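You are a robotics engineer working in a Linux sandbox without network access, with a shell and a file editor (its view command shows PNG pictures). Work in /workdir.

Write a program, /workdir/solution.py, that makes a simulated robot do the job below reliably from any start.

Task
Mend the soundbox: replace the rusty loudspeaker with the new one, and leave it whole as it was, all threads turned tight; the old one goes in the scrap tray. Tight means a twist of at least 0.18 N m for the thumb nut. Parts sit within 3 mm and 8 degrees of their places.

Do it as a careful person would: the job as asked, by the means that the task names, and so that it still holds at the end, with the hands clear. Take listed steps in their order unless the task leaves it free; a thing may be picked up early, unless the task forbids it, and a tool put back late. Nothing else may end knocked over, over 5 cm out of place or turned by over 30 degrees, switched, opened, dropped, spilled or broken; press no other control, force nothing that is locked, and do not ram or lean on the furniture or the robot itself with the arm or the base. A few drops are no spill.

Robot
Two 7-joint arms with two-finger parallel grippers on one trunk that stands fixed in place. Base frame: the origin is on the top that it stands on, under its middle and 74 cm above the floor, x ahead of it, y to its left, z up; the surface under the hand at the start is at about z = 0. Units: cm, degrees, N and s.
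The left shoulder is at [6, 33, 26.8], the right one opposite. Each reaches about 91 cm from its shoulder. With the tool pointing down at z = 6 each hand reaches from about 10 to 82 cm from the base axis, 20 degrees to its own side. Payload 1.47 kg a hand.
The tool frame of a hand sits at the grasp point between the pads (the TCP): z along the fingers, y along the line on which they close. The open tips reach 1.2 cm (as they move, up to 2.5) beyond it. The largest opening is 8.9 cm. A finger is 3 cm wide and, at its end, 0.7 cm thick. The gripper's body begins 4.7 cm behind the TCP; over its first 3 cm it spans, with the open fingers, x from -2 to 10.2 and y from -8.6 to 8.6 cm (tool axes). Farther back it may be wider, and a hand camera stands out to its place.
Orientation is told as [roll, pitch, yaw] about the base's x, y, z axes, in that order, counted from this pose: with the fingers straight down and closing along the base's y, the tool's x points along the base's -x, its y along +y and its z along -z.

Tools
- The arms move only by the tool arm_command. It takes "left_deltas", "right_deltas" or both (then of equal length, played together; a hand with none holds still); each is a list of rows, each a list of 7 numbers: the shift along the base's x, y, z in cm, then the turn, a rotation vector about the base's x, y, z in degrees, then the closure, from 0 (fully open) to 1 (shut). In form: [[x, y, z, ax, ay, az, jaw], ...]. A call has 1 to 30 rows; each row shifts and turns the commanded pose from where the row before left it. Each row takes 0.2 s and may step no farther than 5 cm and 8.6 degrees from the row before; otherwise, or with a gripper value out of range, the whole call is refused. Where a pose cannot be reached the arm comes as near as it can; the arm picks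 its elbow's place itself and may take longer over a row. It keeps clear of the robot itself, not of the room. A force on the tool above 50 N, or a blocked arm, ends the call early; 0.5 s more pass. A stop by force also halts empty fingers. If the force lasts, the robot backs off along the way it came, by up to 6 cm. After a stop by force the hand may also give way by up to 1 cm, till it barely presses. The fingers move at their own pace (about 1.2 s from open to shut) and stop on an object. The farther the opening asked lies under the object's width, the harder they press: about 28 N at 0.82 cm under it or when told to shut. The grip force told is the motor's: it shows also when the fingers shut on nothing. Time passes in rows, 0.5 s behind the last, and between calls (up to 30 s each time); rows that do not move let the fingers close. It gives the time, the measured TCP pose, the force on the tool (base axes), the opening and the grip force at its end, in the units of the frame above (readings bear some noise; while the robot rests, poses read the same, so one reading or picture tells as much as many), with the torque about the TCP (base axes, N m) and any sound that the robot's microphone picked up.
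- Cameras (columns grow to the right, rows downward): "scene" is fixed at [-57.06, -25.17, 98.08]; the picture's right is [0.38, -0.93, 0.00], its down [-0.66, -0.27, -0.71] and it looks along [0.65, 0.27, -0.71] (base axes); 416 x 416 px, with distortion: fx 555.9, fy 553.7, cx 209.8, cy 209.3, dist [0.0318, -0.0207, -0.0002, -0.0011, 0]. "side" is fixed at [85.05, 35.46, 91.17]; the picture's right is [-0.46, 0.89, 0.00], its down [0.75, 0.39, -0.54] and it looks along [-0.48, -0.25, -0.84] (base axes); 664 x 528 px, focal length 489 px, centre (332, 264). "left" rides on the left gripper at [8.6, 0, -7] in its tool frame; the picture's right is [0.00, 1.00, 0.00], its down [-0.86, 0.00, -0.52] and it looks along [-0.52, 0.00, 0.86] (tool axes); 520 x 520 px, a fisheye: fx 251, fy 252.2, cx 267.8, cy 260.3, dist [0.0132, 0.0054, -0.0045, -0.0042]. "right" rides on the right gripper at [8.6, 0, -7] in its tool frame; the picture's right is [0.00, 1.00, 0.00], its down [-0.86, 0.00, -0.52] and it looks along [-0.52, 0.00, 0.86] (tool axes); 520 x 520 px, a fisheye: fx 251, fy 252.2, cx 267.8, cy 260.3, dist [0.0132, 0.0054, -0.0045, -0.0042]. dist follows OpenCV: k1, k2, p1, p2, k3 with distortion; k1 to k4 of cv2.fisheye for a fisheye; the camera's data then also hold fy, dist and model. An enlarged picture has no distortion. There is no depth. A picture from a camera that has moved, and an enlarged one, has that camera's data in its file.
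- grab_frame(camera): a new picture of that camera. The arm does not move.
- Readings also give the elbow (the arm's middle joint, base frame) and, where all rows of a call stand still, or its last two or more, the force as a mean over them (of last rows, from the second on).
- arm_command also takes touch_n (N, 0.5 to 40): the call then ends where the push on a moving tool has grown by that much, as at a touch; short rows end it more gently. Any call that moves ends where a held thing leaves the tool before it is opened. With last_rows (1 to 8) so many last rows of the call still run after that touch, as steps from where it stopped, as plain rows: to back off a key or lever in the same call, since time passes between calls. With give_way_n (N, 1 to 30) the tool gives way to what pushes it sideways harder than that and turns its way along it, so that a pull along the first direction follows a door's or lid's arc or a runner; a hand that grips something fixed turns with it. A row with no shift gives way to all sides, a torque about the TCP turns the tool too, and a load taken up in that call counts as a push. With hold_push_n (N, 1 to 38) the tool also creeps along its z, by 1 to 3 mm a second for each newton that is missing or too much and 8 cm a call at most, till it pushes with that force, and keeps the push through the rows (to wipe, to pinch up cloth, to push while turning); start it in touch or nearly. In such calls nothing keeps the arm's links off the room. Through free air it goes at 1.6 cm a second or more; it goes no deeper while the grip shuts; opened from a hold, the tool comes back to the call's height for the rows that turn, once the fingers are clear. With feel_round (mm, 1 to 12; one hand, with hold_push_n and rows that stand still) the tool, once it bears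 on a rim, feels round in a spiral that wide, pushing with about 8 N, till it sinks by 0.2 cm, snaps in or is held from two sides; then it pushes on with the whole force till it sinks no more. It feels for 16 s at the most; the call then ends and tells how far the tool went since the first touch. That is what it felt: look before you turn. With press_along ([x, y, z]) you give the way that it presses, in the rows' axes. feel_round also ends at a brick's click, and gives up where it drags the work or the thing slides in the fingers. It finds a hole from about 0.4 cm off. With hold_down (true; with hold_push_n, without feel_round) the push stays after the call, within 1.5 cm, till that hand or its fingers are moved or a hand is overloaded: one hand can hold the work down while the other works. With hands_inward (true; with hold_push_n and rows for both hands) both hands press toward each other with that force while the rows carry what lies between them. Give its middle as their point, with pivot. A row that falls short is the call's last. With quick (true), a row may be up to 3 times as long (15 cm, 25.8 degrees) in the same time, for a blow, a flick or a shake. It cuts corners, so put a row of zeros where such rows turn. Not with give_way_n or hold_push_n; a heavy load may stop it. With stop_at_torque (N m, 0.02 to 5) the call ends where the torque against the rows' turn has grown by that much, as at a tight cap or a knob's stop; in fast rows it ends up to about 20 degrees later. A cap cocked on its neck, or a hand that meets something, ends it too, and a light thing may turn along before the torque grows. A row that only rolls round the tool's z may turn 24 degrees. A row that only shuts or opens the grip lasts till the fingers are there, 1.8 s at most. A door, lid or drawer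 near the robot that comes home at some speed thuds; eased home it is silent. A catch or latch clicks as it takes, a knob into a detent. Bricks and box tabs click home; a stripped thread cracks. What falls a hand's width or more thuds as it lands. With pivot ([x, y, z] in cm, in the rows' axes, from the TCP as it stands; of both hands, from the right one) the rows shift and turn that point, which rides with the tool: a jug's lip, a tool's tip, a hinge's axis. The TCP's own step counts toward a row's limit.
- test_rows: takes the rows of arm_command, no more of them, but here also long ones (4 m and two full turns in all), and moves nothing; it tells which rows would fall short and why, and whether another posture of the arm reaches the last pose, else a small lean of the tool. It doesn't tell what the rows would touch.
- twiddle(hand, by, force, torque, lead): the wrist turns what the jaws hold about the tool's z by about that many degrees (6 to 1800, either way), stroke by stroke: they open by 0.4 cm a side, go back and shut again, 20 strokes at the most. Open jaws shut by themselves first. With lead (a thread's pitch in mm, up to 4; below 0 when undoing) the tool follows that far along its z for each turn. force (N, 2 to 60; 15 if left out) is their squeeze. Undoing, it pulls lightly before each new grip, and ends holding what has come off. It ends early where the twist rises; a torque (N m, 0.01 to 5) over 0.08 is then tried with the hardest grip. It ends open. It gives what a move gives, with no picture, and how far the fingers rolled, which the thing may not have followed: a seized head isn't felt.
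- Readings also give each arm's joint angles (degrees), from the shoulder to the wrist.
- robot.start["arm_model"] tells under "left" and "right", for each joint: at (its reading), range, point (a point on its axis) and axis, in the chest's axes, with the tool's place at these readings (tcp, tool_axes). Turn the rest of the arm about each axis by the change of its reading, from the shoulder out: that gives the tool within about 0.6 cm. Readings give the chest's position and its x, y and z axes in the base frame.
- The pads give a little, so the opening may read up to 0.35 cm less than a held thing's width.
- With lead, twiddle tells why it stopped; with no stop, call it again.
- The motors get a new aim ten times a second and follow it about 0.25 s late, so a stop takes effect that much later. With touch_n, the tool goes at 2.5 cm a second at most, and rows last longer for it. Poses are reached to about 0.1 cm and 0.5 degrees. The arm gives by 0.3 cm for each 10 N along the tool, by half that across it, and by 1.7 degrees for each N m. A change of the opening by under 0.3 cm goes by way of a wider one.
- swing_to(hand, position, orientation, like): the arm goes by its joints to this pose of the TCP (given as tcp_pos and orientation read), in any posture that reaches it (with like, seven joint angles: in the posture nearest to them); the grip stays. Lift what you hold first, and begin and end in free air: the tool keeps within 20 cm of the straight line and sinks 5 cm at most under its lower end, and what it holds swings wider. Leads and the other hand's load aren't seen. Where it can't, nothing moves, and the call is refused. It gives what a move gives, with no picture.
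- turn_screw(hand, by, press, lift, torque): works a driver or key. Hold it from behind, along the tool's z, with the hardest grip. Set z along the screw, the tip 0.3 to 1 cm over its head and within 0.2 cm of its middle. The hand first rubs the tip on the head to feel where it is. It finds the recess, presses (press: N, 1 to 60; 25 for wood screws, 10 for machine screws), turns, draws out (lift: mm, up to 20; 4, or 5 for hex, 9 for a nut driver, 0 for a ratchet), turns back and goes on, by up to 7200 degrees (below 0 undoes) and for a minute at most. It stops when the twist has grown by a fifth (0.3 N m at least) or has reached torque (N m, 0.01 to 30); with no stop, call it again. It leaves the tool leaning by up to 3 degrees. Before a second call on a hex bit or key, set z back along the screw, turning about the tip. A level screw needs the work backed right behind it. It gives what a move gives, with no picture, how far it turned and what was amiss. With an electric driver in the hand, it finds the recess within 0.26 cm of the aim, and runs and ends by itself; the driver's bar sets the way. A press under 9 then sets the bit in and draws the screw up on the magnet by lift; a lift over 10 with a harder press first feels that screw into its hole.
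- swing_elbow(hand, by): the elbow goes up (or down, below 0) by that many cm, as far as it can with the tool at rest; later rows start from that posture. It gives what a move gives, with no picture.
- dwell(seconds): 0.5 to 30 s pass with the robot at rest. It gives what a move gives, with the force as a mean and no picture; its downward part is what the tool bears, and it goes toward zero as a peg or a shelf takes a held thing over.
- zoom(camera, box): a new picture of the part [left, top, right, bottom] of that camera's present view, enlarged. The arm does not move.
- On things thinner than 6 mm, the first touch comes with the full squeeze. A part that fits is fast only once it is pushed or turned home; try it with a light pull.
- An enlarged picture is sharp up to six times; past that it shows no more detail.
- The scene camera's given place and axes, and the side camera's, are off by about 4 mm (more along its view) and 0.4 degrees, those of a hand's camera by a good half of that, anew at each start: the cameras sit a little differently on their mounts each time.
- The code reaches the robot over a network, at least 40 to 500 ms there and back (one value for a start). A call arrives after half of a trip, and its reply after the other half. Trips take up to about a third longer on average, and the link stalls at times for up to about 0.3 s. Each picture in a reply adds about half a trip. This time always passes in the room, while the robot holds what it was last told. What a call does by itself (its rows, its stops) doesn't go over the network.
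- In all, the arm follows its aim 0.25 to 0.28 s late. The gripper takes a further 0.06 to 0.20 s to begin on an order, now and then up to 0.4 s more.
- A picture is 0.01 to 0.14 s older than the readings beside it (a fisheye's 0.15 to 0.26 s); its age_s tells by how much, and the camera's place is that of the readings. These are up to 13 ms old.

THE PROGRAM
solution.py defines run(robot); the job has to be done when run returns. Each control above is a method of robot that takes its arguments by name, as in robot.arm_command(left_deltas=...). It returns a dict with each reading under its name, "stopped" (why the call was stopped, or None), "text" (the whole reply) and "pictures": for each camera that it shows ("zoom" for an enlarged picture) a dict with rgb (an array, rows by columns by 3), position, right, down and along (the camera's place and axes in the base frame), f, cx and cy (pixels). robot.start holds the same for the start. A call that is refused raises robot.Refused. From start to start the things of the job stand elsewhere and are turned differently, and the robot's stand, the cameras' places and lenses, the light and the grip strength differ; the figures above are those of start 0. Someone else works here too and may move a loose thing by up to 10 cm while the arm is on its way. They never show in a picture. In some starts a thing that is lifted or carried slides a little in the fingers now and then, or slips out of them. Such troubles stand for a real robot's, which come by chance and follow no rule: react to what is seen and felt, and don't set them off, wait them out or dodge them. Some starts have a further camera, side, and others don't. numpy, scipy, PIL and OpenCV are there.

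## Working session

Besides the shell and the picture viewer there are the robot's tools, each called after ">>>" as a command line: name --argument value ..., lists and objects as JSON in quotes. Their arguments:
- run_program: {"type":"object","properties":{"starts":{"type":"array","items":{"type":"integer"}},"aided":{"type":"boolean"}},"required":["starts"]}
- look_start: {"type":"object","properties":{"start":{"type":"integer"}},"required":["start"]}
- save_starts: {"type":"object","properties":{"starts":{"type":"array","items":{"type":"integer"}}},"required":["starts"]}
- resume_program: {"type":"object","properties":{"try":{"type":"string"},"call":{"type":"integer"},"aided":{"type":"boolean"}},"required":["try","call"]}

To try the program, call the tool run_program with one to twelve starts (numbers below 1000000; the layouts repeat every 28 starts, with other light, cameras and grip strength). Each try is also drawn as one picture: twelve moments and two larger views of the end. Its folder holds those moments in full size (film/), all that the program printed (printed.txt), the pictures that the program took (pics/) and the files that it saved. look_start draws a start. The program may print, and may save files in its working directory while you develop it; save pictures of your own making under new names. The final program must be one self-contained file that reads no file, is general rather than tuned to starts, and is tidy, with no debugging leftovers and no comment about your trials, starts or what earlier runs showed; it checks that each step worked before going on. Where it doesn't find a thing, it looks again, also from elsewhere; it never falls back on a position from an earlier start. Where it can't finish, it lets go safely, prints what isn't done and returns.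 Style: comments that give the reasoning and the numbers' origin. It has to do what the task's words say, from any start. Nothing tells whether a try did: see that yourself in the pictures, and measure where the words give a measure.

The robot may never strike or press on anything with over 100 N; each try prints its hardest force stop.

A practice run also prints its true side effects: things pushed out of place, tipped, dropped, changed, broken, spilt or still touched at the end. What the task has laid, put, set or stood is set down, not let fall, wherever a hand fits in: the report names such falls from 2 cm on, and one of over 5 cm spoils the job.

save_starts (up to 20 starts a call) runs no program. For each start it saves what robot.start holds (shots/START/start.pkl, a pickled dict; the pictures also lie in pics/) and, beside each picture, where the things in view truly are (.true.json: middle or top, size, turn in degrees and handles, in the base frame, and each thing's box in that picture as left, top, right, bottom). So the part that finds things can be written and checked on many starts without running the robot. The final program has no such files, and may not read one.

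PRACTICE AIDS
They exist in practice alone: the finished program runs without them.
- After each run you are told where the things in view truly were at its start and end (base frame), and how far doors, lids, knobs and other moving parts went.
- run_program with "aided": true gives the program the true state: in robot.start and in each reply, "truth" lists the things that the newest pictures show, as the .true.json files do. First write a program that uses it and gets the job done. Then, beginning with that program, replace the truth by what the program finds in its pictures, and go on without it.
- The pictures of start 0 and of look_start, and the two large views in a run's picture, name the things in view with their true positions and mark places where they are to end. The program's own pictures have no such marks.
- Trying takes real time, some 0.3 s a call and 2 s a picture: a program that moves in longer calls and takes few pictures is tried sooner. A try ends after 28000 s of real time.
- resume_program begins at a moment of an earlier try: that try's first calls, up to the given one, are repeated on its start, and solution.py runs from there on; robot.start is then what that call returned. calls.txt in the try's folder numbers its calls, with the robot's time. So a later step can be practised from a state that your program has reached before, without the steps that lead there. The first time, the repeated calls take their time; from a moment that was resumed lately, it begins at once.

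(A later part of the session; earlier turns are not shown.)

```bash
cd /workdir && cat build.py ed.py summ.py && diff -r src /tmp/src_040fix | head -400
```

```text
import sys,glob,re
final='final' in sys.argv; out=''
for f in sorted(glob.glob('/workdir/src/*.py')):
    s=open(f).read()
    if s.startswith('#DBGFILE') and final: continue
    out+=s.rstrip('\n')+'\n\n\n'
if final: out=''.join(l for l in out.splitlines(True) if '#DBG' not in l)
for a in sys.argv[1:]:
    if a.endswith('.py'): out+=open(a).read()
out=re.sub(r'\n{4,}','\n\n\n',out).rstrip('\n')+'\n'
open('/workdir/solution.py','w').write(out); compile(out,'solution.py','exec'); print(len(out.splitlines()),'lines')
def sub(f,*pairs):
    p='/workdir/src/'+{'a':'a_geo','b':'b_view','c':'c_things','d':'d_arm','e':'e_job','f':'f_work','z':'z_dbg'}[f]+'.py'; s=open(p).read()
    for a,b in zip(pairs[::2],pairs[1::2]):
        assert s.count(a)==1,(s.count(a),a[:80]); s=s.replace(a,b)
    open(p,'w').write(s)
def between(f,a,b,new):
    p='/workdir/src/'+{'a':'a_geo','b':'b_view','c':'c_things','d':'d_arm','e':'e_job','f':'f_work','z':'z_dbg'}[f]+'.py'; s=open(p).read()
    assert s.count(a)==1,(s.count(a),a); i=s.index(a); j=s.index(b,i+1) if b else len(s); open(p,'w').write(s[:i]+new+s[j:])
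import sys,glob,re,numpy as np
for d in sorted(glob.glob(f'runs/{sys.argv[1]}_*'),key=lambda d:int(d.split('start')[1])):
    L=open(d+'/log.txt').read().split('\n'); step='';prev=None;slides=[];low=[];aims=[];jam=0;rolled=[];tot=0;fails=0;j3=0;j7=0;F=0
    for l in L:
        if l.startswith('STEP'): step=l[5:9]+l.split()[-1]; prev=None
        m=re.match(r'\s+held \[(.*)\]',l)
        if m:
            h=np.array(m[1].split(),float)
            if prev is not None and np.linalg.norm(h[:3]-prev[:3])>.12: slides.append(step+str((h-prev)[[0,2,3,4]].round(1).tolist()).replace(' ',''))
            prev=h
        m=re.match(r'\s+fit (\d+) (held)? ?(.*?) \[.*edges (\S+) col (\S+)',l)
        if m and step[:4]!='find':
            e,c=float(m[4]),float(m[5])
            if e<.62 or (not m[2] and c<.6): fails+=1
            if (.55<e<.7 or (e>.62 and not m[2] and c<.66)): low.append(f"{m[1]}{'H' if m[2] else ''}{m[3].split()[-1][:3]}:{e:.2f}/{c:.2f}")
        if 'AIM' in l: aims.append(l.split()[2][0]+('x' if 'True' in l else ''))
        if 'too hard' in l: jam+=1
        m=re.search(r"'by': 1800.*rolled: (\S+)'",l)
        if m:
            tot+=float(m[1])
            if 'rose to' in l: rolled.append(int(tot)); tot=0
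        m=re.search(r' F \[(.*?)\].* j (\S+) (\S+)',l)
        if m:
            F=max(F,np.linalg.norm(np.array(m[1].split(','),float))); j3=max(j3,abs(int(m[2])))
            if 'twi' not in l: j7=max(j7,abs(int(m[3])))
    print(d[5:],'miss',''.join(a[0] for a in aims if 'x' in a),'jam',jam,'rolled',rolled,'badfits',fails,'j3',j3,'j7',j7,f'F{F:.0f}','cannot',sum('cannot' in l for l in L),'slides',*slides,'low',*low[:7])
diff -r src/a_geo.py /tmp/src_040fix/a_geo.py
34,38d33
< def banked(angle):
<     """The turn about x, which runs along a part."""
<     return nudge([0, 0, 0, angle, 0, 0])
< 
< 
55,58d49
< def bank_of(T):
<     return math.degrees(math.atan2(T[2, 1], T[2, 2]))
< 
< 
102c93
<         self.prisms, self.solids = [], []
---
>         self.solids = []
110d100
<         self.prisms.append((outline, low, high))
131,140d120
< 
<     def vertices(self, T):
<         return apply(T, [(*corner, z) for outline, *heights in self.prisms for corner in outline for z in heights])
< 
<     def all_round(self):
<         """The same solids with all their edges, to be recognised from any side."""
<         shape = Shape()
<         for prism in self.prisms:
<             shape.solid(*prism, sides=1, foot=1)
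<         return shape
diff -r src/c_things.py /tmp/src_040fix/c_things.py
101c101
< def search(view, thing, near, radius, height=0.0, count=4, least=0.55):
---
> def search(view, thing, near, radius, height=0.0, count=4):
126c126
<     return [(score, T) for score, T in found if score > least]
---
>     return [(score, T) for score, T in found if score > 0.55]
173,182d172
< 
< def topplings(view, thing, T):
<     """A long part in all the ways it can lie, on a face or on two edges, in the same place in the picture as a level pose."""
<     poses = []
<     for bank, shift in product((0, 90, -90, 104, -104, 147, -147, 180), (0, 0.6, -0.6)):
<         lying = T @ pose((0, shift, 0)) @ banked(bank) @ pose((0, 0, -thing.size[2] / 2))
<         lying[2, 3] += T[2, 3] - thing.vertices(lying)[:, 2].min()
<         rise, ray = (lying @ pose((0, 0, thing.size[2] / 2)))[2, 3] - T[2, 3] - thing.size[2] / 2, view.eye - T[:3, 3]
<         poses.append(pose([*(ray[:2] / ray[2] * rise), 0]) @ lying)
<     return poses
diff -r src/e_job.py /tmp/src_040fix/e_job.py
25d24
<         self.lost = None  # a part that has slipped out of the fingers, till it is fit to be picked up again
120,128d118
<     def is_toppled(self, part, view, T):
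<         """Whether a long part lies on its side or back near a level pose; if so, its pose is kept."""
<         shape, screens = part.all_round(), self.screens(part, T)
<         T, edges = best_fit(view, shape, topplings(view, part, T), LOOSE, screens)
<         log_fit(self, view, shape, T, edges, tag="toppled", name=part.name)  #DBG
<         if edges > GOOD_EDGES and tilt_of(T) > 45:
<             part.pose = T
<         return part.pose is T
< 
141,144c131
<         # A toppled part shows only some of its colours.
<         may_topple = thing is self.lost and thing not in self.nuts
<         least = 0.4 if may_topple else 0.55
<         found = search(view, thing, near, radius, least=least)
---
>         found = search(view, thing, near, radius)
148c135
<             found += search(view, thing, self.panel.pose[:3, 3], 10, top, 2, least)
---
>             found += search(view, thing, self.panel.pose[:3, 3], 10, top, 2)
158c145
<             for _, T in search(close, thing, T[:3, 3], 3, T[2, 3], 1, least):
---
>             for _, T in search(close, thing, T[:3, 3], 3, T[2, 3], 1):
161,162d147
<                 if may_topple and self.is_toppled(thing, close, T):
<                     return True
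diff -r src/f_work.py /tmp/src_040fix/f_work.py
33c33,34
<         self.release = None  # the hand's pitch at which to let go of a part that was picked up as it had fallen
---
>         self.lost = None  # a part that has slipped out of the fingers, till it is fit to be picked up again
>         self.rolling = None  # the point of the pads at which a nut is held to be rolled over
241,246c242,244
<         lost, self.lost = self.lost, part
<         if not self.check(part):
<             self.find([part], [arm])
<         if tilt_of(part.pose) > 8:
<             raise Setback(f"the {part.name} does not lie flat")
<         self.lost = lost
---
>         if not self.check(part) or tilt_of(part.pose) > 8:
>             self.lost = part
>             raise Setback(f"the {part.name} does not lie as it was set down")
279c277
<                 options.append((cost[index] + max(0, (6.5 if self.release == 0 else 3.5) - around) + max(map(self.awkwardness, (hand, leaning))), T))
---
>                 options.append((cost[index] + max(0, 3.5 - around) + max(map(self.awkwardness, (hand, leaning))), T))
405c403
<         if part is not None and arm.gap < (part.width - 0.6 if self.release is None else 0.6):
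---
>         if part is not None and arm.gap < part.width - 0.6:
407c405
<             self.lost, self.carried, self.release = part, None, None
---
>             self.lost, self.carried, self.rolling = part, None, None
415,416d412
<         elif self.lost:
<             self.turn_over(self.lost)
436,437c432,433
<             if self.release is not None:
<                 self.lay_out(nut)
---
>             if self.rolling:
>                 self.tip_out(nut)
458,513c454,455
<         self.pinch(nut, grip, nut.width, RELEASE_PITCH)
< 
<     def turn_over(self, part):
<         """A long part that has fallen on its side or back is taken to open table and tipped, a quarter turn at a time."""
<         for _ in range(5):
<             if self.release is None:
<                 if tilt_of(part.pose) < 45:
<                     return
<                 self.grip_toppled(part)
<             self.lay_out(part)
<             if tilt_of(part.pose) > 45:
<                 self.pull_over(part)
<         raise Setback(f"the {part.name} could not be turned over")
< 
<     def grip_toppled(self, part):
<         """Takes a toppled part across its upper 2 cm, which leaves out the cover's handle."""
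<         square = banked(90 * round(bank_of(part.pose) / 90))
<         y, z = part.vertices(square)[:, 1:].T
<         tips = max(z.max() - 2, z.min() + 0.3)
<         y = y[z > tips]
<         middle = part.pose @ inv(square) @ pose((0, (y.min() + y.max()) / 2, tips + finger_reach(np.ptp(y))))
<         grips = [middle @ pose(yaw=turn) @ pitched(lean, (0, 0, -1.8)) for lean in (0, 18, -18) for turn in (0, 180)]
<         grips.sort(key=lambda T: self.awkwardness(T) + tilt_of(T) / 8 + 8 * self.obstruction(T, np.ptp(y) + 1.4, part))
<         _, grip = self.go([(at_height(grip, max(grip[2, 3] + 4, CLEAR + 2)), grip) for grip in grips])
<         self.pinch(part, grip, np.ptp(y), 0)
< 
<     def pull_over(self, part):
<         """Tips a part as one does a book: the fingertips press on its top, 0.4 from the edge, and draw that edge over."""
<         arm, bank, options = self.arm, bank_of(part.pose), []
<         for turn in (0, 180) if abs(bank) > 170 else [180 * (bank < 0)]:
<             # In these axes the part is to fall toward +y, about the line on which it stands.
<             level = pose([*part.pose[:2, 3], 0], yaw_of(part.pose) + turn)
<             y, z = (part.vertices(inv(level) @ part.pose) - part.vertices(part.pose).min(0) * [0, 0, 1])[:, 1:].T
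<             foot, edge = pose((0, y[z < 0.25].max(), 0)), (y + z / 2).argmax()
<             tips = pose((0, y[edge] - 0.4, z[edge]))
<             arc = [(foot @ banked(-angle) @ inv(foot) @ tips)[:3, 3] for angle in range(0, 91, 10)]
<             arc = [point for point in arc if point[2] > 0.3]
<             arc.append(arc[-1] + [0, 1.5, 0])
<             for yaw in (90, -90):
<                 hands = [level @ pose(point + [0, 1.5, finger_reach(5)], yaw) for point in arc]
<                 options.append([at_height(hands[0], CLEAR + 2), *hands])
<         options.sort(key=lambda hands: self.awkwardness(hands[1]) + 8 * self.obstruction(hands[-1], 5, part))
<         _, *arc = self.go(options)
<         arm.spread(5)
<         log("   PUSH", round(bank), r2(arc[0][:3, 3]), r2(arc[-1][:3, 3]))  #DBG
<         if not arm.move(raised(arc[0], 0.6), step=0.5, touch_n=4):
<             arm.settle(raised(arc[0], 0.6), 0.07)
<             arm.move(raised(arc[0], -0.4), step=0.08, touch_n=2.5)
<             arm.play(differences([T for pair in zip(arc, arc[1:]) for T in np.linspace(*pair, 3, endpoint=False)] + arc[-1:]), hold_push_n=4)
<         self.look_down_for(part)
< 
<     def pinch(self, part, grip, width, release):
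<         """Comes straight down to a grip on a fallen part, and lifts it."""
<         arm = self.arm
<         arm.spread(width + 1.4)
<         log("   TIP", r2(six_of(grip)), round(width, 2), release, round(arm.polar(grip)[2]))  #DBG
---
>         arm.spread(nut.width + 1.4)
>         log("   TIP", r2(apply(nut.pose, NUT_MIDDLE)), pitch, round(arm.polar(grip)[2]))  #DBG
517,520c459,462
<         if abs(arm.gap - width) > 0.4:
<             arm.spread(width + 1.4)
<             raise Setback(f"the fingers missed the {part.name}")
<         self.carried, self.held, self.release = part, inv(arm.pose) @ part.pose, release
---
>         if abs(arm.gap - nut.width) > 0.4:
>             arm.spread(nut.width + 1.4)
>             raise Setback("the fingers missed the thumb nut")
>         self.carried, self.held, self.rolling = nut, inv(arm.pose) @ nut.pose, point
523,532c465,470
<     def lay_out(self, part):
<         """Lowers a pinched part over open table till it or a fingertip rests, lets go, and looks how it lies."""
<         arm, options = self.arm, []
<         for spot in self.free_spots(part, self.release):
<             level = pose([*spot[:2, 3], self.travel_height()], yaw_of(spot) - yaw_of(self.held))
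<             hand = level @ pitched(self.release)
<             lowest = np.r_[part.vertices(hand @ self.held), apply(hand, hand_underside(arm.gap))][:, 2].min()
<             options.append((level, hand, raised(hand, -lowest)))
<         _, leaning, hand = self.go(options)
<         arm.move(leaning)
---
>     def tip_out(self, nut):
>         """Sets the nut down on open table with the hand pitched the other way."""
>         arm, point = self.arm, self.rolling
>         middles = [arm.from_polar(*arm.polar(T)[:2], nut.width / 2, 0) for T in self.free_spots(nut, RELEASE_PITCH)]
>         _, hand = self.go([(at_height(T, self.travel_height()), T @ pitched(RELEASE_PITCH) @ inv(pose(point))) for T in middles])
>         arm.move(at_height(hand, arm.pose[2, 3]))
534,537c472,475
<             arm.move(raised(hand, -0.5), step=0.15, touch_n=2.5)
<         part.pose, self.carried, self.release = pose([*(hand @ self.held)[:2, 3], 0], yaw_of(hand @ self.held)), None, None
<         arm.spread(arm.gap + 1.4)
<         self.look_down_for(part)
---
>             arm.move(raised(hand, -0.8), step=0.15, touch_n=2.5)
>         nut.pose, self.carried, self.rolling = pose([*apply(hand, point)[:2], 0]), None, None
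>         arm.spread(nut.width + 1.4)
>         self.look_down_for(nut)
542,543c480,481
<             if self.release is not None:
<                 self.lay_out(self.carried)
---
>             if self.rolling:
>                 self.tip_out(self.carried)
diff -r src/z_dbg.py /tmp/src_040fix/z_dbg.py
19,20c19
< def log_fit(bench, view, thing, T, edges, colours=0, tag="", name=None):
<     if name: thing.name = name
---
> def log_fit(bench, view, thing, T, edges, colours=0, tag=""):
24c23
<     e = Edges(view, thing, T, bench.screens(thing, T) if not name else [])
---
>     e = Edges(view, thing, T, bench.screens(thing, T))
```

```bash
cd /workdir && mkdir -p /tmp/src_topple && cp src/* /tmp/src_topple/ && cp /tmp/src_040fix/* src/ && mkdir -p keep && cp -r /tmp/src_040fix keep/ && cp -r /tmp/src_topple keep/ && cp -r /tmp/src_039 keep/ && cat src/f_work.py
```

```text
# ---------------------------------------------------------------------------------------------------------------------
# The job
# ---------------------------------------------------------------------------------------------------------------------

PITCH = 0.8  # of the nuts' thread, in mm
# N m. 0.18 is asked for; jolts in the wrist can end a stroke up to 0.07 early, and the pads slip at about 0.5.
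TIGHT, FIRM = 0.26, 0.35
STROKE = 90
TURNS = 9  # at the most; the thread has between six and seven
THREAD_LENGTH = 0.45  # a nut drops freely down its stud till it is this far over its seat

# Places (x, y, turn) on the tray's floor of 19 x 12 that leave the speaker's 13.4 x 5 at least 1 cm of room.
IN_TRAY = [(0, 0, 0), (0, 0, 20), (0, 0, -20), (1.5, 1.5, 0), (1.5, -1.5, 0), (-1.5, 1.5, 0), (-1.5, -1.5, 0)]

# Where to aim next when a part lands on the studs' tips: again at the middle, then on ever wider rings around it.
AIMS = [(0, 0)] * 3 + [tuple(radius * heading(angle + turn)) for radius, turn in ((0.07, 0), (0.12, 45), (0.17, 0), (0.23, 45))
                       for angle in (0, 180, 90, 270)]

# A nut tips from its head onto its rim once turned by 70 degrees, and from its rim onto its hub once turned by 20. At a
# pitch of 45 the corners of the pads still reach down to it, and at -34 the camera still clears the table.
GRIP_PITCH, RELEASE_PITCH = 45, -34
PAD_CORNER, PAD_TIP = (1.1, 0, -2.3), (0, 0, -2.15)


class Mender(Bench):
    """Takes the soundbox apart and builds it up again with one hand, looking before and after each step."""

    def __init__(self, robot):
        super().__init__(robot)
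        self.places = dict(self.built)
        self.places[self.new] = self.places[self.old]
        self.label = None
        self.lost = None  # a part that has slipped out of the fingers, till it is fit to be picked up again
        self.rolling = None  # the point of the pads at which a nut is held to be rolled over
        self.failed_grips, self.failed_spots = [], []

    def steps(self):
        """What is to be done, in the order of the leaflet: (what it is for, how, with which part)."""
        return [("take off the", self.take_off, part) for part in (*self.nuts, self.cover, self.strap)] + [
            ("scrap the", self.scrap, self.old)] + [
            ("fit the", self.build_in, part) for part in (self.new, self.strap, self.cover, *self.nuts)]

    # -----------------------------------------------------------------------------------------------------------------
    # Taking hold
    # -----------------------------------------------------------------------------------------------------------------

    def grips(self, part):
        """The hand poses that hold a part across its width, the handiest first."""
        middle = part.pose @ pose((0, 0, part.grip))
        if part in self.built:
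            middle = pose(middle[:3, 3], yaw_of(self.panel.pose if part in self.nuts else middle))
            return sorted((middle, middle @ pose(yaw=180)), key=self.awkwardness)
        options = []
        # Where something is in the way, the hand may shift along the pads, or lean about the line on which they close.
        leans = [(0, 0)] + [(lean, 0.4) for lean in (0, 18, -18, 33, -33)]
        for turn, shift, (lean, lift) in product(range(0, 360, part.symmetry), (0, 0.6, -0.6), leans):
            grip = middle @ pose(yaw=turn) @ pose((shift, 0, 0)) @ pitched(lean, (0, 0, -1.8)) @ pose((0, 0, lift))
            cost = self.awkwardness(grip) + 2 * (abs(shift) + lift) + abs(lean) / 8 + max(0, tilt_of(grip) - 25) / 4
            cost += 8 * min(self.obstruction(grip, part.width + 1.8, part), 2)
            cost += 4 * sum(norm(six_of(inv(failed) @ grip) / [1, 1, 1, 20, 20, 50]) < 1 for failed in self.failed_grips)
            if part not in (self.old, *self.nuts):
                cost += self.seats(part, inv(pose((0, 0, part.grip), turn)))[0][0]
            options.append((cost, grip))
        return [grip for _, grip in sorted(options, key=lambda option: option[0])[:12]]

    def seats(self, part, held):
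        """The ways a held part can go on the panel, as (cost, place), the best first. End for end costs a new grip."""
        options = []
        for turn in range(0, 360, part.symmetry):
            place = self.places[part] @ pose(yaw=turn)
            hand = self.panel.pose @ place @ inv(held)
            # The panel is measured best with the camera over its middle line.
            askew = abs(wrap(yaw_of(hand) - yaw_of(self.panel.pose), 180)) / 20
            options.append((self.awkwardness(hand) + (askew if part in self.nuts else 1.2 * (turn > 0)), place))
        return sorted(options, key=lambda option: option[0])

    def approach(self, part):
        """Brings the open fingers down around a part, following it if it has been moved."""
        arm = self.arm
        for _ in range(5):
            if part in self.built:
                self.view_panel()
            _, grip = self.go([(grip @ pose((0, 0, 7 if part in self.built else 10)), grip) for grip in self.grips(part)])
            arm.spread(part.width + 1.8)
            offset = inv(part.pose) @ grip
            for height in (2.5, 0):
                expected = part.pose
                view = self.enlarged(part.corners(part.pose, 1.2))
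                if not self.check(part, view):
                    arm.rise(self.travel_height() + 4)
                    self.find([self.panel] * (part in self.built) + [part], [arm])
                    break
                if norm(part.pose[:3, 3] - expected[:3, 3]) > 1.5:
                    break
                if height and part in (self.old, self.new) and self.is_reversed(part, view):
                    part.pose = part.pose @ pose(yaw=180)
                    break
                grip = part.pose @ offset if part not in self.nuts else pose(part.pose[:3, 3] - expected[:3, 3]) @ grip
                if part in self.built or tilt_of(grip) < 3:
                    grip = pose(grip[:3, 3], yaw_of(grip))
                if arm.move(grip @ pose((0, 0, height)), step=0.5 if height else 0.25, touch_n=5):
                    self.failed_grips.append(grip)
                    arm.move(arm.pose @ pose((0, 0, 4)), step=1)
                    break
            else:
                arm.settle(grip, 0.07)
                return
        raise Setback(f"the fingers could not get around the {part.name}")

    def is_reversed(self, speaker, view):
        """Nothing but the label on its magnet tells a speaker's ends apart; they are counted as the old one's were."""
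        x, y = np.meshgrid(np.linspace(-1.2, 1.2, 48), np.linspace(-0.5, 0.5, 20))
        light = view.at(view.project(apply(speaker.pose, np.dstack([x, y, 0 * x + speaker.size[2]]))), view.tints)[..., 2]
        label = cv2.GaussianBlur(light, (0, 0), 0.8) - cv2.GaussianBlur(light, (0, 0), 3)
        if self.label is None:
            self.label = label[2:-2, 2:-2]
        same, turned = (cv2.matchTemplate(image, self.label, cv2.TM_CCOEFF_NORMED).max() for image in (label, cv2.flip(label, -1)))
        log("   label", r2([same, turned]))  #DBG
        return turned > same + 0.05

    def take(self, part):
        """Picks up a part from wherever it is, and lifts it clear of the work."""
        if self.carried is part:
            return
        self.approach(part)
        arm, held = self.arm, inv(self.arm.pose) @ part.pose
        if part in self.nuts and part in self.built and not self.undo_nut():
            raise Setback("the thumb nut did not come off")
        arm.spread(0)
        if abs(arm.gap - part.width) > 0.4:
            arm.spread(part.width + 2.2)
            raise Setback(f"the fingers missed the {part.name}")
        held[1, 3] = 0
        self.carried, self.held, built, start = part, held, dict(self.built), arm.pose
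        self.built.pop(part, None)
        if arm.rise(self.travel_height(), touch_n=10):
            arm.move(start, step=0.5, touch_n=12)
            self.built = built
            self.let_go()
            raise Setback(f"the {part.name} is stuck")
        self.measure_hold()

    def measure_hold(self):
        """Finds how the part sits in the hand, for it can slide along the pads. Returns whether it could be made out."""
        part, arm = self.carried, self.arm
        if arm.gap < part.width - 0.6:
            raise Setback(f"the {part.name} has slipped out of the fingers")
        expected = arm.pose @ self.held
        view = self.enlarged(part.corners(expected, 0.6))
        slides = [(0, 0, 0)] + [(x, z, 0) for x in (-0.8, -0.4, 0, 0.4, 0.8) for z in (0, -0.5) if x or z]
        slides += [(0, 0, pitch) for pitch in (-14, -7, 7, 14)] * (part not in self.nuts)
        guesses = [arm.pose @ nudge([x, 0, z, 0, pitch, 0]) @ self.held for x, z, pitch in slides]
        freedom = (0.5, 0.15, 0.4, 1, 5, 2)
        if part in self.nuts:
            guesses, freedom = [T @ pose(yaw=yaw) for T in guesses for yaw in (0, 15)], (0.4, 0.4, 0.15, 1.5, 1.5, 8)
        T, edges = best_fit(view, part, guesses, freedom, [(self.panel, self.panel.pose)])
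        log_fit(self, view, part, T, edges, tag="held")  #DBG
        if edges < 0.45:
            return False
        if part in self.nuts and abs(T[2, 3] - expected[2, 3]) < 0.2 and tilt_of(expected) < 2:
            T = at_known_height(view, part, T, expected[2, 3])
        self.held, part.pose = inv(view.hand) @ T, T
        log("   held", r2(six_of(self.held)))  #DBG
        return True

    def confirm_hold(self):
        """A part that has turned so far in the fingers that it can't be measured is laid down to be gripped anew."""
        part = self.carried
        if not self.measure_hold():
            self.put_aside(part)
            raise Setback(f"the {part.name} has turned in the fingers")

    def let_go(self):
        part, arm = self.carried, self.arm
        part.pose, self.carried = arm.pose @ self.held, None
        arm.spread(part.width + 1.6)

    def stroke(self, by, **options):
        """Turns the nut between the fingers by one stroke; returns why that ended.

        Left to itself the wrist would roll on to its end, where the elbow swings out and the camera meets the arm's
        base. So the open fingers first go back, by whole flats of the nut, till the stroke lies about the roll 0.
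        """
        arm = self.arm
        arm.closure = closure_for(self.nuts[0].width + 1.2)
        flats = round((by / 2 - arm.polar(arm.pose)[2]) / 30)
        arm.play(np.r_[np.zeros((1, 6)), np.tile([0, 0, 0, 0, 0, math.copysign(7.5, flats)], (4 * abs(flats), 1))])
        return arm.call("twiddle", hand=arm.name, by=by, lead=math.copysign(PITCH, by), **options)

    def undo_nut(self):
        """Unscrews the nut, with a pull of 6 N after each turn: a free nut drags with 2 at most, the box lifts at 11."""
        arm = self.arm
        for _ in range(TURNS):
            for _ in range(360 // STROKE):
                if stopped := self.stroke(-STROKE):
                    return "come off" in stopped
            arm.spread(0)
            start = arm.pose
            if not arm.move(raised(start, 0.6), step=0.08, touch_n=6):
                return True
            arm.move(start, step=0.1)
        return False

    def tighten_nut(self):
        """Runs the nut down, nips it up, and makes sure that it then stands against the torque instead of turning on."""
        nipped = False
        for _ in range(TURNS * 360 // STROKE):
            stopped = self.stroke(STROKE, torque=TIGHT)
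            if "rose to the torque" in stopped:
                if nipped and self.readings["fingers rolled"] < 30:
                    return True
                self.stroke(STROKE, torque=FIRM)
                nipped = True
            elif stopped:
                break
        return False

    # -----------------------------------------------------------------------------------------------------------------
    # Setting down
    # -----------------------------------------------------------------------------------------------------------------

    def set_down(self, targets):
        """Lowers the part in the hand at the first of the target poses that can be reached, till it rests, and lets go."""
        arm, part = self.arm, self.carried
        hands = [T @ inv(self.held) for T in targets]
        _, hand = self.go([(at_height(hand, self.travel_height()), hand) for hand in hands])
        target = hand @ self.held
        self.measure_hold()
        if part in self.nuts:
            target = pose(target[:3, 3], yaw_of(part.pose))
        hand = target @ inv(self.held)
        if not arm.move(at_height(hand, arm.pose[2, 3]), raised(hand, 0.7), step=0.5, touch_n=4):
            arm.move(raised(hand, -0.25), step=0.1, touch_n=2.5)
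        # An early touch comes either from a part that has slid in the fingers, or from something under it.
        if arm.pose[2, 3] > hand[2, 3] + 0.6 and self.measure_hold() and part.corners(part.pose)[:, 2].min() > target[2, 3] + 0.6:
            self.failed_spots.append(target[:2, 3])
            raise Setback(f"something is in the way under the {part.name}")
        if arm.gap < part.width - 0.6:
            raise Setback(f"the {part.name} has slipped out of the fingers")
        self.let_go()
        arm.rise(hand[2, 3] + 10)
        if not self.check(part) or tilt_of(part.pose) > 8:
            self.lost = part
            raise Setback(f"the {part.name} does not lie as it was set down")

    def free_spots(self, part, pitch=0, turn=0):
        """Poses on bare table for the part in the hand: in easy reach, near the panel, with room to pitch or turn the hand."""
        arm, table, rows = self.arm, self.table, np.linspace(-1, 1, 5)[:, None]
        self.wide(arm.name)
        lying = [thing for thing in self.things if thing not in self.built and thing is not part]
        room = table.distance(~table.bare | table.under([thing for thing in lying if thing.size[1] > 3], 0.5))
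        headroom = table.distance(table.hidden(self.things))
        others = np.concatenate([apply(thing.pose, rows * [thing.size[0] / 2 - 1, 0, 0])[:, :2] for thing in lying]
                                + [[spot] for spot in self.failed_spots] + [[arm.other.pose[:2, 3]]])

        xy = table.points[::2, ::2, :2].reshape(-1, 2)
        distance = norm(xy - arm.shoulder, axis=1)
        wrist = distance - (pitched(pitch) @ WRIST)[0, 3]
        xy = xy[(room(xy) > 4) & (np.minimum(distance, wrist) > 20) & (np.maximum(distance, wrist) < 68)]
        cost = np.maximum(10 - room(xy), 0) / 2 + norm(xy - self.panel.pose[:2, 3], axis=1) / 15
        cost += np.maximum(8 - norm(xy[:, None] - others, axis=2).min(1), 0)
        cost += np.maximum(22 - norm(xy - arm.other.pose[:2, 3], axis=1), 0) / 4
        # The mast stands at the origin, and the gap between it and an arm's base is hardly wider than the hand.
        cost += np.maximum(22 - norm(xy, axis=1), 0) / 2 + np.maximum(14 - xy[:, 0], 0) / 2
        # The hand travels lower than the leaflet's top, and its camera stands out by 12.6.
        for start in (arm.pose[:2, 3], self.panel.pose[:2, 3]):
            cost += 2 * np.maximum(12.6 - headroom(np.linspace(start, xy, 12)), 0).mean(0)

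        options = []
        # Only at a roll of 0 does the hand pitch in the arm's own plane; at others the elbow would swing out.
        for index, roll in product(np.argsort(cost)[:150], [0] if pitch else range(-90, 91, 30)):
            hand = arm.from_polar(*arm.polar(pose((*xy[index], 0)))[:2], part.grip, roll)
            T, leaning = pose((*xy[index], 0), yaw_of(hand @ self.held)), hand @ pose(yaw=turn) @ pitched(pitch)
            line = np.r_[apply(T, rows * [part.size[0] / 2 - 1, 0, 0]), apply(leaning, (rows + 1) * [0, 0, 8])][:, :2]
            around = min(room(line).min(), norm(line[:, None] - others, axis=2).min() - 3) - part.size[1] / 2
            if around > 1 and not (pitch and (arm.clearance(leaning, table) < 0 or headroom(line).min() < 9)):
                options.append((cost[index] + max(0, 3.5 - around) + max(map(self.awkwardness, (hand, leaning))), T))
        if not options:
            self.change_viewpoint([arm], ~table.bare)
            raise Setback(f"there is no room for the {part.name}")
        best = [T for _, T in sorted(options, key=lambda option: option[0])[:120]]
        return best[::math.ceil(len(best) / 12)]

    def put_aside(self, part, pitch=0, turn=0):
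        self.take(part)
        self.set_down(self.free_spots(part, pitch, turn))

    def take_off(self, part):
        # A nut that has slipped has already been stood on open table.
        if part in self.built or self.carried or part not in self.nuts:
            self.put_aside(part)

    def scrap(self, part):
        """Lays the old speaker in the tray. The tray is measured from beside it, where the speaker does not hide it."""
        self.take(part)
        for _ in range(3):
            targets = [self.tray.pose @ pose((x, y, 0.4), turn + skew) for turn in (0, 180) for x, y, skew in IN_TRAY]
            targets.sort(key=lambda T: self.awkwardness(T @ inv(self.held)) + norm(six_of(inv(self.tray.pose) @ T)[:2]) / 2
                         + abs(wrap(yaw_of(T) - yaw_of(self.tray.pose), 180)) / 20)
            hands = [T @ inv(self.held) for T in targets]
            self.go([(at_height(hand @ pose((x, 0, 0)), self.travel_height() + 1), hand) for hand in hands for x in (6, 0)])
            expected = self.tray.pose
            if not self.check(self.tray):
                self.find([self.tray], [self.arm])
            elif norm(self.tray.pose[:2, 3] - expected[:2, 3]) < 1.5:
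                break
        self.set_down([self.tray.pose @ inv(expected) @ T for T in targets])
        if not self.is_scrapped():
            raise Setback(f"the {part.name} is not in the tray")

    def is_scrapped(self):
        self.arm.rise(CLEAR + 10)
        if not self.check(self.tray):
            self.find([self.tray, self.old], [self.arm])
        return (abs(self.old.corners(inv(self.tray.pose) @ self.old.pose)[:4]) < (10, 6.5, 2)).all()

    # -----------------------------------------------------------------------------------------------------------------
    # Building in
    # -----------------------------------------------------------------------------------------------------------------

    def onto_studs(self, part):
        """Lowers the part in the hand over the studs and down to its seat; returns its place on the panel."""
        arm, tips = self.arm, STUD_TOP - part.plate - part.seat
        places = [place for _, place in self.seats(part, self.held)]
        hands = [self.panel.pose @ place @ inv(self.held) for place in places]
        _, chosen = self.go([(at_height(hand, self.travel_height()), hand) for hand in hands])
        place = next(place for place, hand in zip(places, hands) if hand is chosen)

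        def hand(height, aim=(0, 0)):
            return self.panel.pose @ pose((*aim, height)) @ place @ inv(self.held)

        for aim in AIMS:
            self.confirm_hold()
            if part in self.nuts:
                place = pose(place[:3, 3], yaw_of(inv(self.panel.pose) @ part.pose))
            if not self.check(self.panel) or norm(hand(0)[:2, 3] - arm.pose[:2, 3]) > 3:
                self.view_panel(z=self.travel_height() + 2)
                raise Setback("the panel is not where it was")
            clear = at_height(hand(0, aim), max(arm.pose[2, 3], hand(tips + 0.8)[2, 3]))
            if not arm.move(clear, hand(tips + 0.25, aim), step=0.5, touch_n=5):
                arm.settle(hand(tips + 0.25, aim), 0.04)
                touched = arm.move(hand(tips - 0.6, aim), step=0.1, touch_n=3)
                log("   AIM", part.name, r2(aim), "off", r2(six_of(inv(hand(tips)) @ arm.pose)), touched)  #DBG
                if arm.pose[2, 3] < hand(tips - 0.35)[2, 3]:
                    break
            arm.rise(hand(tips + 1.2)[2, 3])
        else:
            raise Setback(f"the {part.name} does not go over the studs")

        rest = THREAD_LENGTH if part in self.nuts else 0
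        for _ in range(5):
            # A stud that rubs in its hole may end a move early.
            if arm.pose[2, 3] > hand(rest + 0.8)[2, 3] and arm.move(hand(rest + 0.5, aim), step=0.4, touch_n=7):
                continue
            arm.move(hand(rest - 0.25, aim), step=0.1, touch_n=4)
            log("   SEAT", part.name, r2(six_of(inv(hand(rest)) @ arm.pose)))  #DBG
            self.confirm_hold()
            if arm.pose[2, 3] < hand(rest + 0.2)[2, 3]:
                return place
        raise Setback(f"the {part.name} does not go down to its seat")

    def build_in(self, part):
        if not (part in self.built and self.is_seated(part)):
            self.take(part)
            if part not in self.nuts and abs(yaw_of(self.seats(part, self.held)[0][1])) > 90:
                # To go in the way round it was, it has to be held from the other side.
                self.put_aside(part, turn=180)
                self.take(part)
            self.built[part] = self.onto_studs(part)
        if part in self.nuts:
            # The wrist turns about its own axis, so a nut that has slid in the fingers is gripped anew.
            if self.carried and (norm(self.held[:3, 3] + [0, 0, part.grip]) > 0.3 or tilt_of(self.held) > 4):
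                self.let_go()
            if self.carried is None:
                self.approach(part)
            self.carried = None
            tight = self.tighten_nut()
            self.arm.spread(part.width + 1.6)
            if not tight:
                raise Setback("the thumb nut did not come tight")
        elif self.carried:
            self.let_go()
        self.arm.rise(CLEAR + 4)
        if not self.is_seated(part):
            raise Setback(f"the {part.name} does not sit in its place")

    def is_seated(self, part):
        """Looks whether a part lies in its place on the panel, well within the 3 mm and 8 degrees allowed."""
        view = self.view_panel()
        if not (self.check(part, view) or self.check(part)):
            return False
        error = inv(self.panel.pose @ self.built[part]) @ part.pose
        log("   SEATED", part.name, r2(six_of(error)))  #DBG
        return norm(error[:2, 3]) < 0.25 and abs(error[2, 3]) < 0.25 and tilt_of(error) < 4

    # -----------------------------------------------------------------------------------------------------------------
    # When something goes wrong
    # -----------------------------------------------------------------------------------------------------------------

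    def recover(self):
        """Gets the hand clear of the work, and looks for the part that it held if that is gone."""
        part, arm = self.carried, self.arm
        if part is not None and arm.gap < part.width - 0.6:
            part.pose = pose((*arm.pose[:2, 3], 0), yaw_of(arm.pose @ self.held))
            self.lost, self.carried, self.rolling = part, None, None
        if self.carried is None and arm.closure == 1:
            arm.spread(arm.gap + 1.6)
        arm.rise(self.travel_height())
        if self.lost and not self.carried:
            self.look_down_for(self.lost)
        if self.lost in self.nuts:
            self.stand_up(self.lost)
        self.lost = None

    def look_down_for(self, part):
        arm = self.arm
        arm.rise(CLEAR + 8)
        arm.move(pose(arm.pose[:3, 3], yaw_of(arm.pose)))
        arm.spread(8.85)
        self.find([part], [arm])

    def stand_up(self, nut):
        """A nut may fall on its rim or its head. It is taken to open table, where its height tells, and rolled over."""
        if not self.carried and norm(six_of(inv(self.panel.pose @ self.places[nut]) @ nut.pose)[:5] / [1, 1, 3, 30, 30]) < 0.4:
            # It has dropped onto its stud, and may have caught the thread.
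            self.built[nut] = self.places[nut]
            return
        in_the_open = room_to_pitch = False
        for _ in range(12):
            # The shape is fitted upright, so that a nut on its head seems sunk into the table by the height of its hub.
            tilt, on_head = tilt_of(nut.pose), nut.pose[2, 3] < -0.25
            if self.rolling:
                self.tip_out(nut)
                in_the_open, room_to_pitch = True, False
            elif not self.carried and 70 < tilt < 110:
                self.grip_to_roll(nut, yaw_of(nut.pose[:, 2:]), 180, PAD_TIP, 0)
            elif self.carried or tilt > 8 or not in_the_open or on_head and not room_to_pitch:
                self.put_aside(nut, GRIP_PITCH)
                in_the_open = room_to_pitch = True
            elif on_head:
                self.grip_to_roll(nut, yaw_of(nut.pose), 30, PAD_CORNER, GRIP_PITCH)
            else:
                return
        raise Setback("the thumb nut could not be stood up")

    def grip_to_roll(self, nut, yaw, period, point, pitch):
        """Picks a nut up with a point of the pads, at the roll nearest to 0, so that it is rolled on and never back."""
        arm, middle = self.arm, apply(nut.pose, NUT_MIDDLE)
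        bearing, distance, roll = arm.polar(pose(middle, yaw))
        grip = arm.from_polar(bearing, distance, middle[2], wrap(roll, period)) @ pitched(pitch) @ inv(pose(point))
        self.go([(at_height(grip, CLEAR + 2), grip)])
        if not pitch and self.check(nut):
            grip = pose(apply(nut.pose, NUT_MIDDLE) - middle) @ grip
        arm.spread(nut.width + 1.4)
        log("   TIP", r2(apply(nut.pose, NUT_MIDDLE)), pitch, round(arm.polar(grip)[2]))  #DBG
        if arm.move(raised(grip, 1), step=0.5, touch_n=4) or arm.move(grip, step=0.1, touch_n=2.5):
            arm.move(raised(arm.pose, 0.2))
        arm.spread(0)
        if abs(arm.gap - nut.width) > 0.4:
            arm.spread(nut.width + 1.4)
            raise Setback("the fingers missed the thumb nut")
        self.carried, self.held, self.rolling = nut, inv(arm.pose) @ nut.pose, point
        arm.rise(self.travel_height())

    def tip_out(self, nut):
        """Sets the nut down on open table with the hand pitched the other way."""
        arm, point = self.arm, self.rolling
        middles = [arm.from_polar(*arm.polar(T)[:2], nut.width / 2, 0) for T in self.free_spots(nut, RELEASE_PITCH)]
        _, hand = self.go([(at_height(T, self.travel_height()), T @ pitched(RELEASE_PITCH) @ inv(pose(point))) for T in middles])
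        arm.move(at_height(hand, arm.pose[2, 3]))
        if not arm.move(raised(hand, 1), step=0.5, touch_n=4):
            arm.move(raised(hand, -0.8), step=0.15, touch_n=2.5)
        nut.pose, self.carried, self.rolling = pose([*apply(hand, point)[:2], 0]), None, None
        arm.spread(nut.width + 1.4)
        self.look_down_for(nut)

    def withdraw(self):
        """Lays down what is still in the hand, and lifts the hand away from the work."""
        try:
            if self.rolling:
                self.tip_out(self.carried)
            elif self.carried:
                self.put_aside(self.carried)
        except (Setback, self.robot.Refused) as trouble:
            print(f"The hand could not be emptied: {trouble}.")
        self.arm.rise(30)


def run(robot):
    mender = Mender(robot)
    steps = [("find the", lambda _: mender.begin(), mender.panel), *mender.steps()]
    for index, (verb, action, part) in enumerate(steps):
        log("STEP", verb, part.name)  #DBG
        for attempt in range(12):
            try:
                if attempt:
                    mender.recover()
                action(part)
                break
            except (Setback, robot.Refused) as trouble:
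                print(f"Trying to {verb} {part.name}: {trouble}.")
                log("SETBACK", trouble)  #DBG
        else:
            print("Not done: " + "; ".join(f"{verb} {part.name}" for verb, _, part in steps[index:]) + ".")
            break
    else:
        print("The soundbox is mended.")
    mender.withdraw()
```

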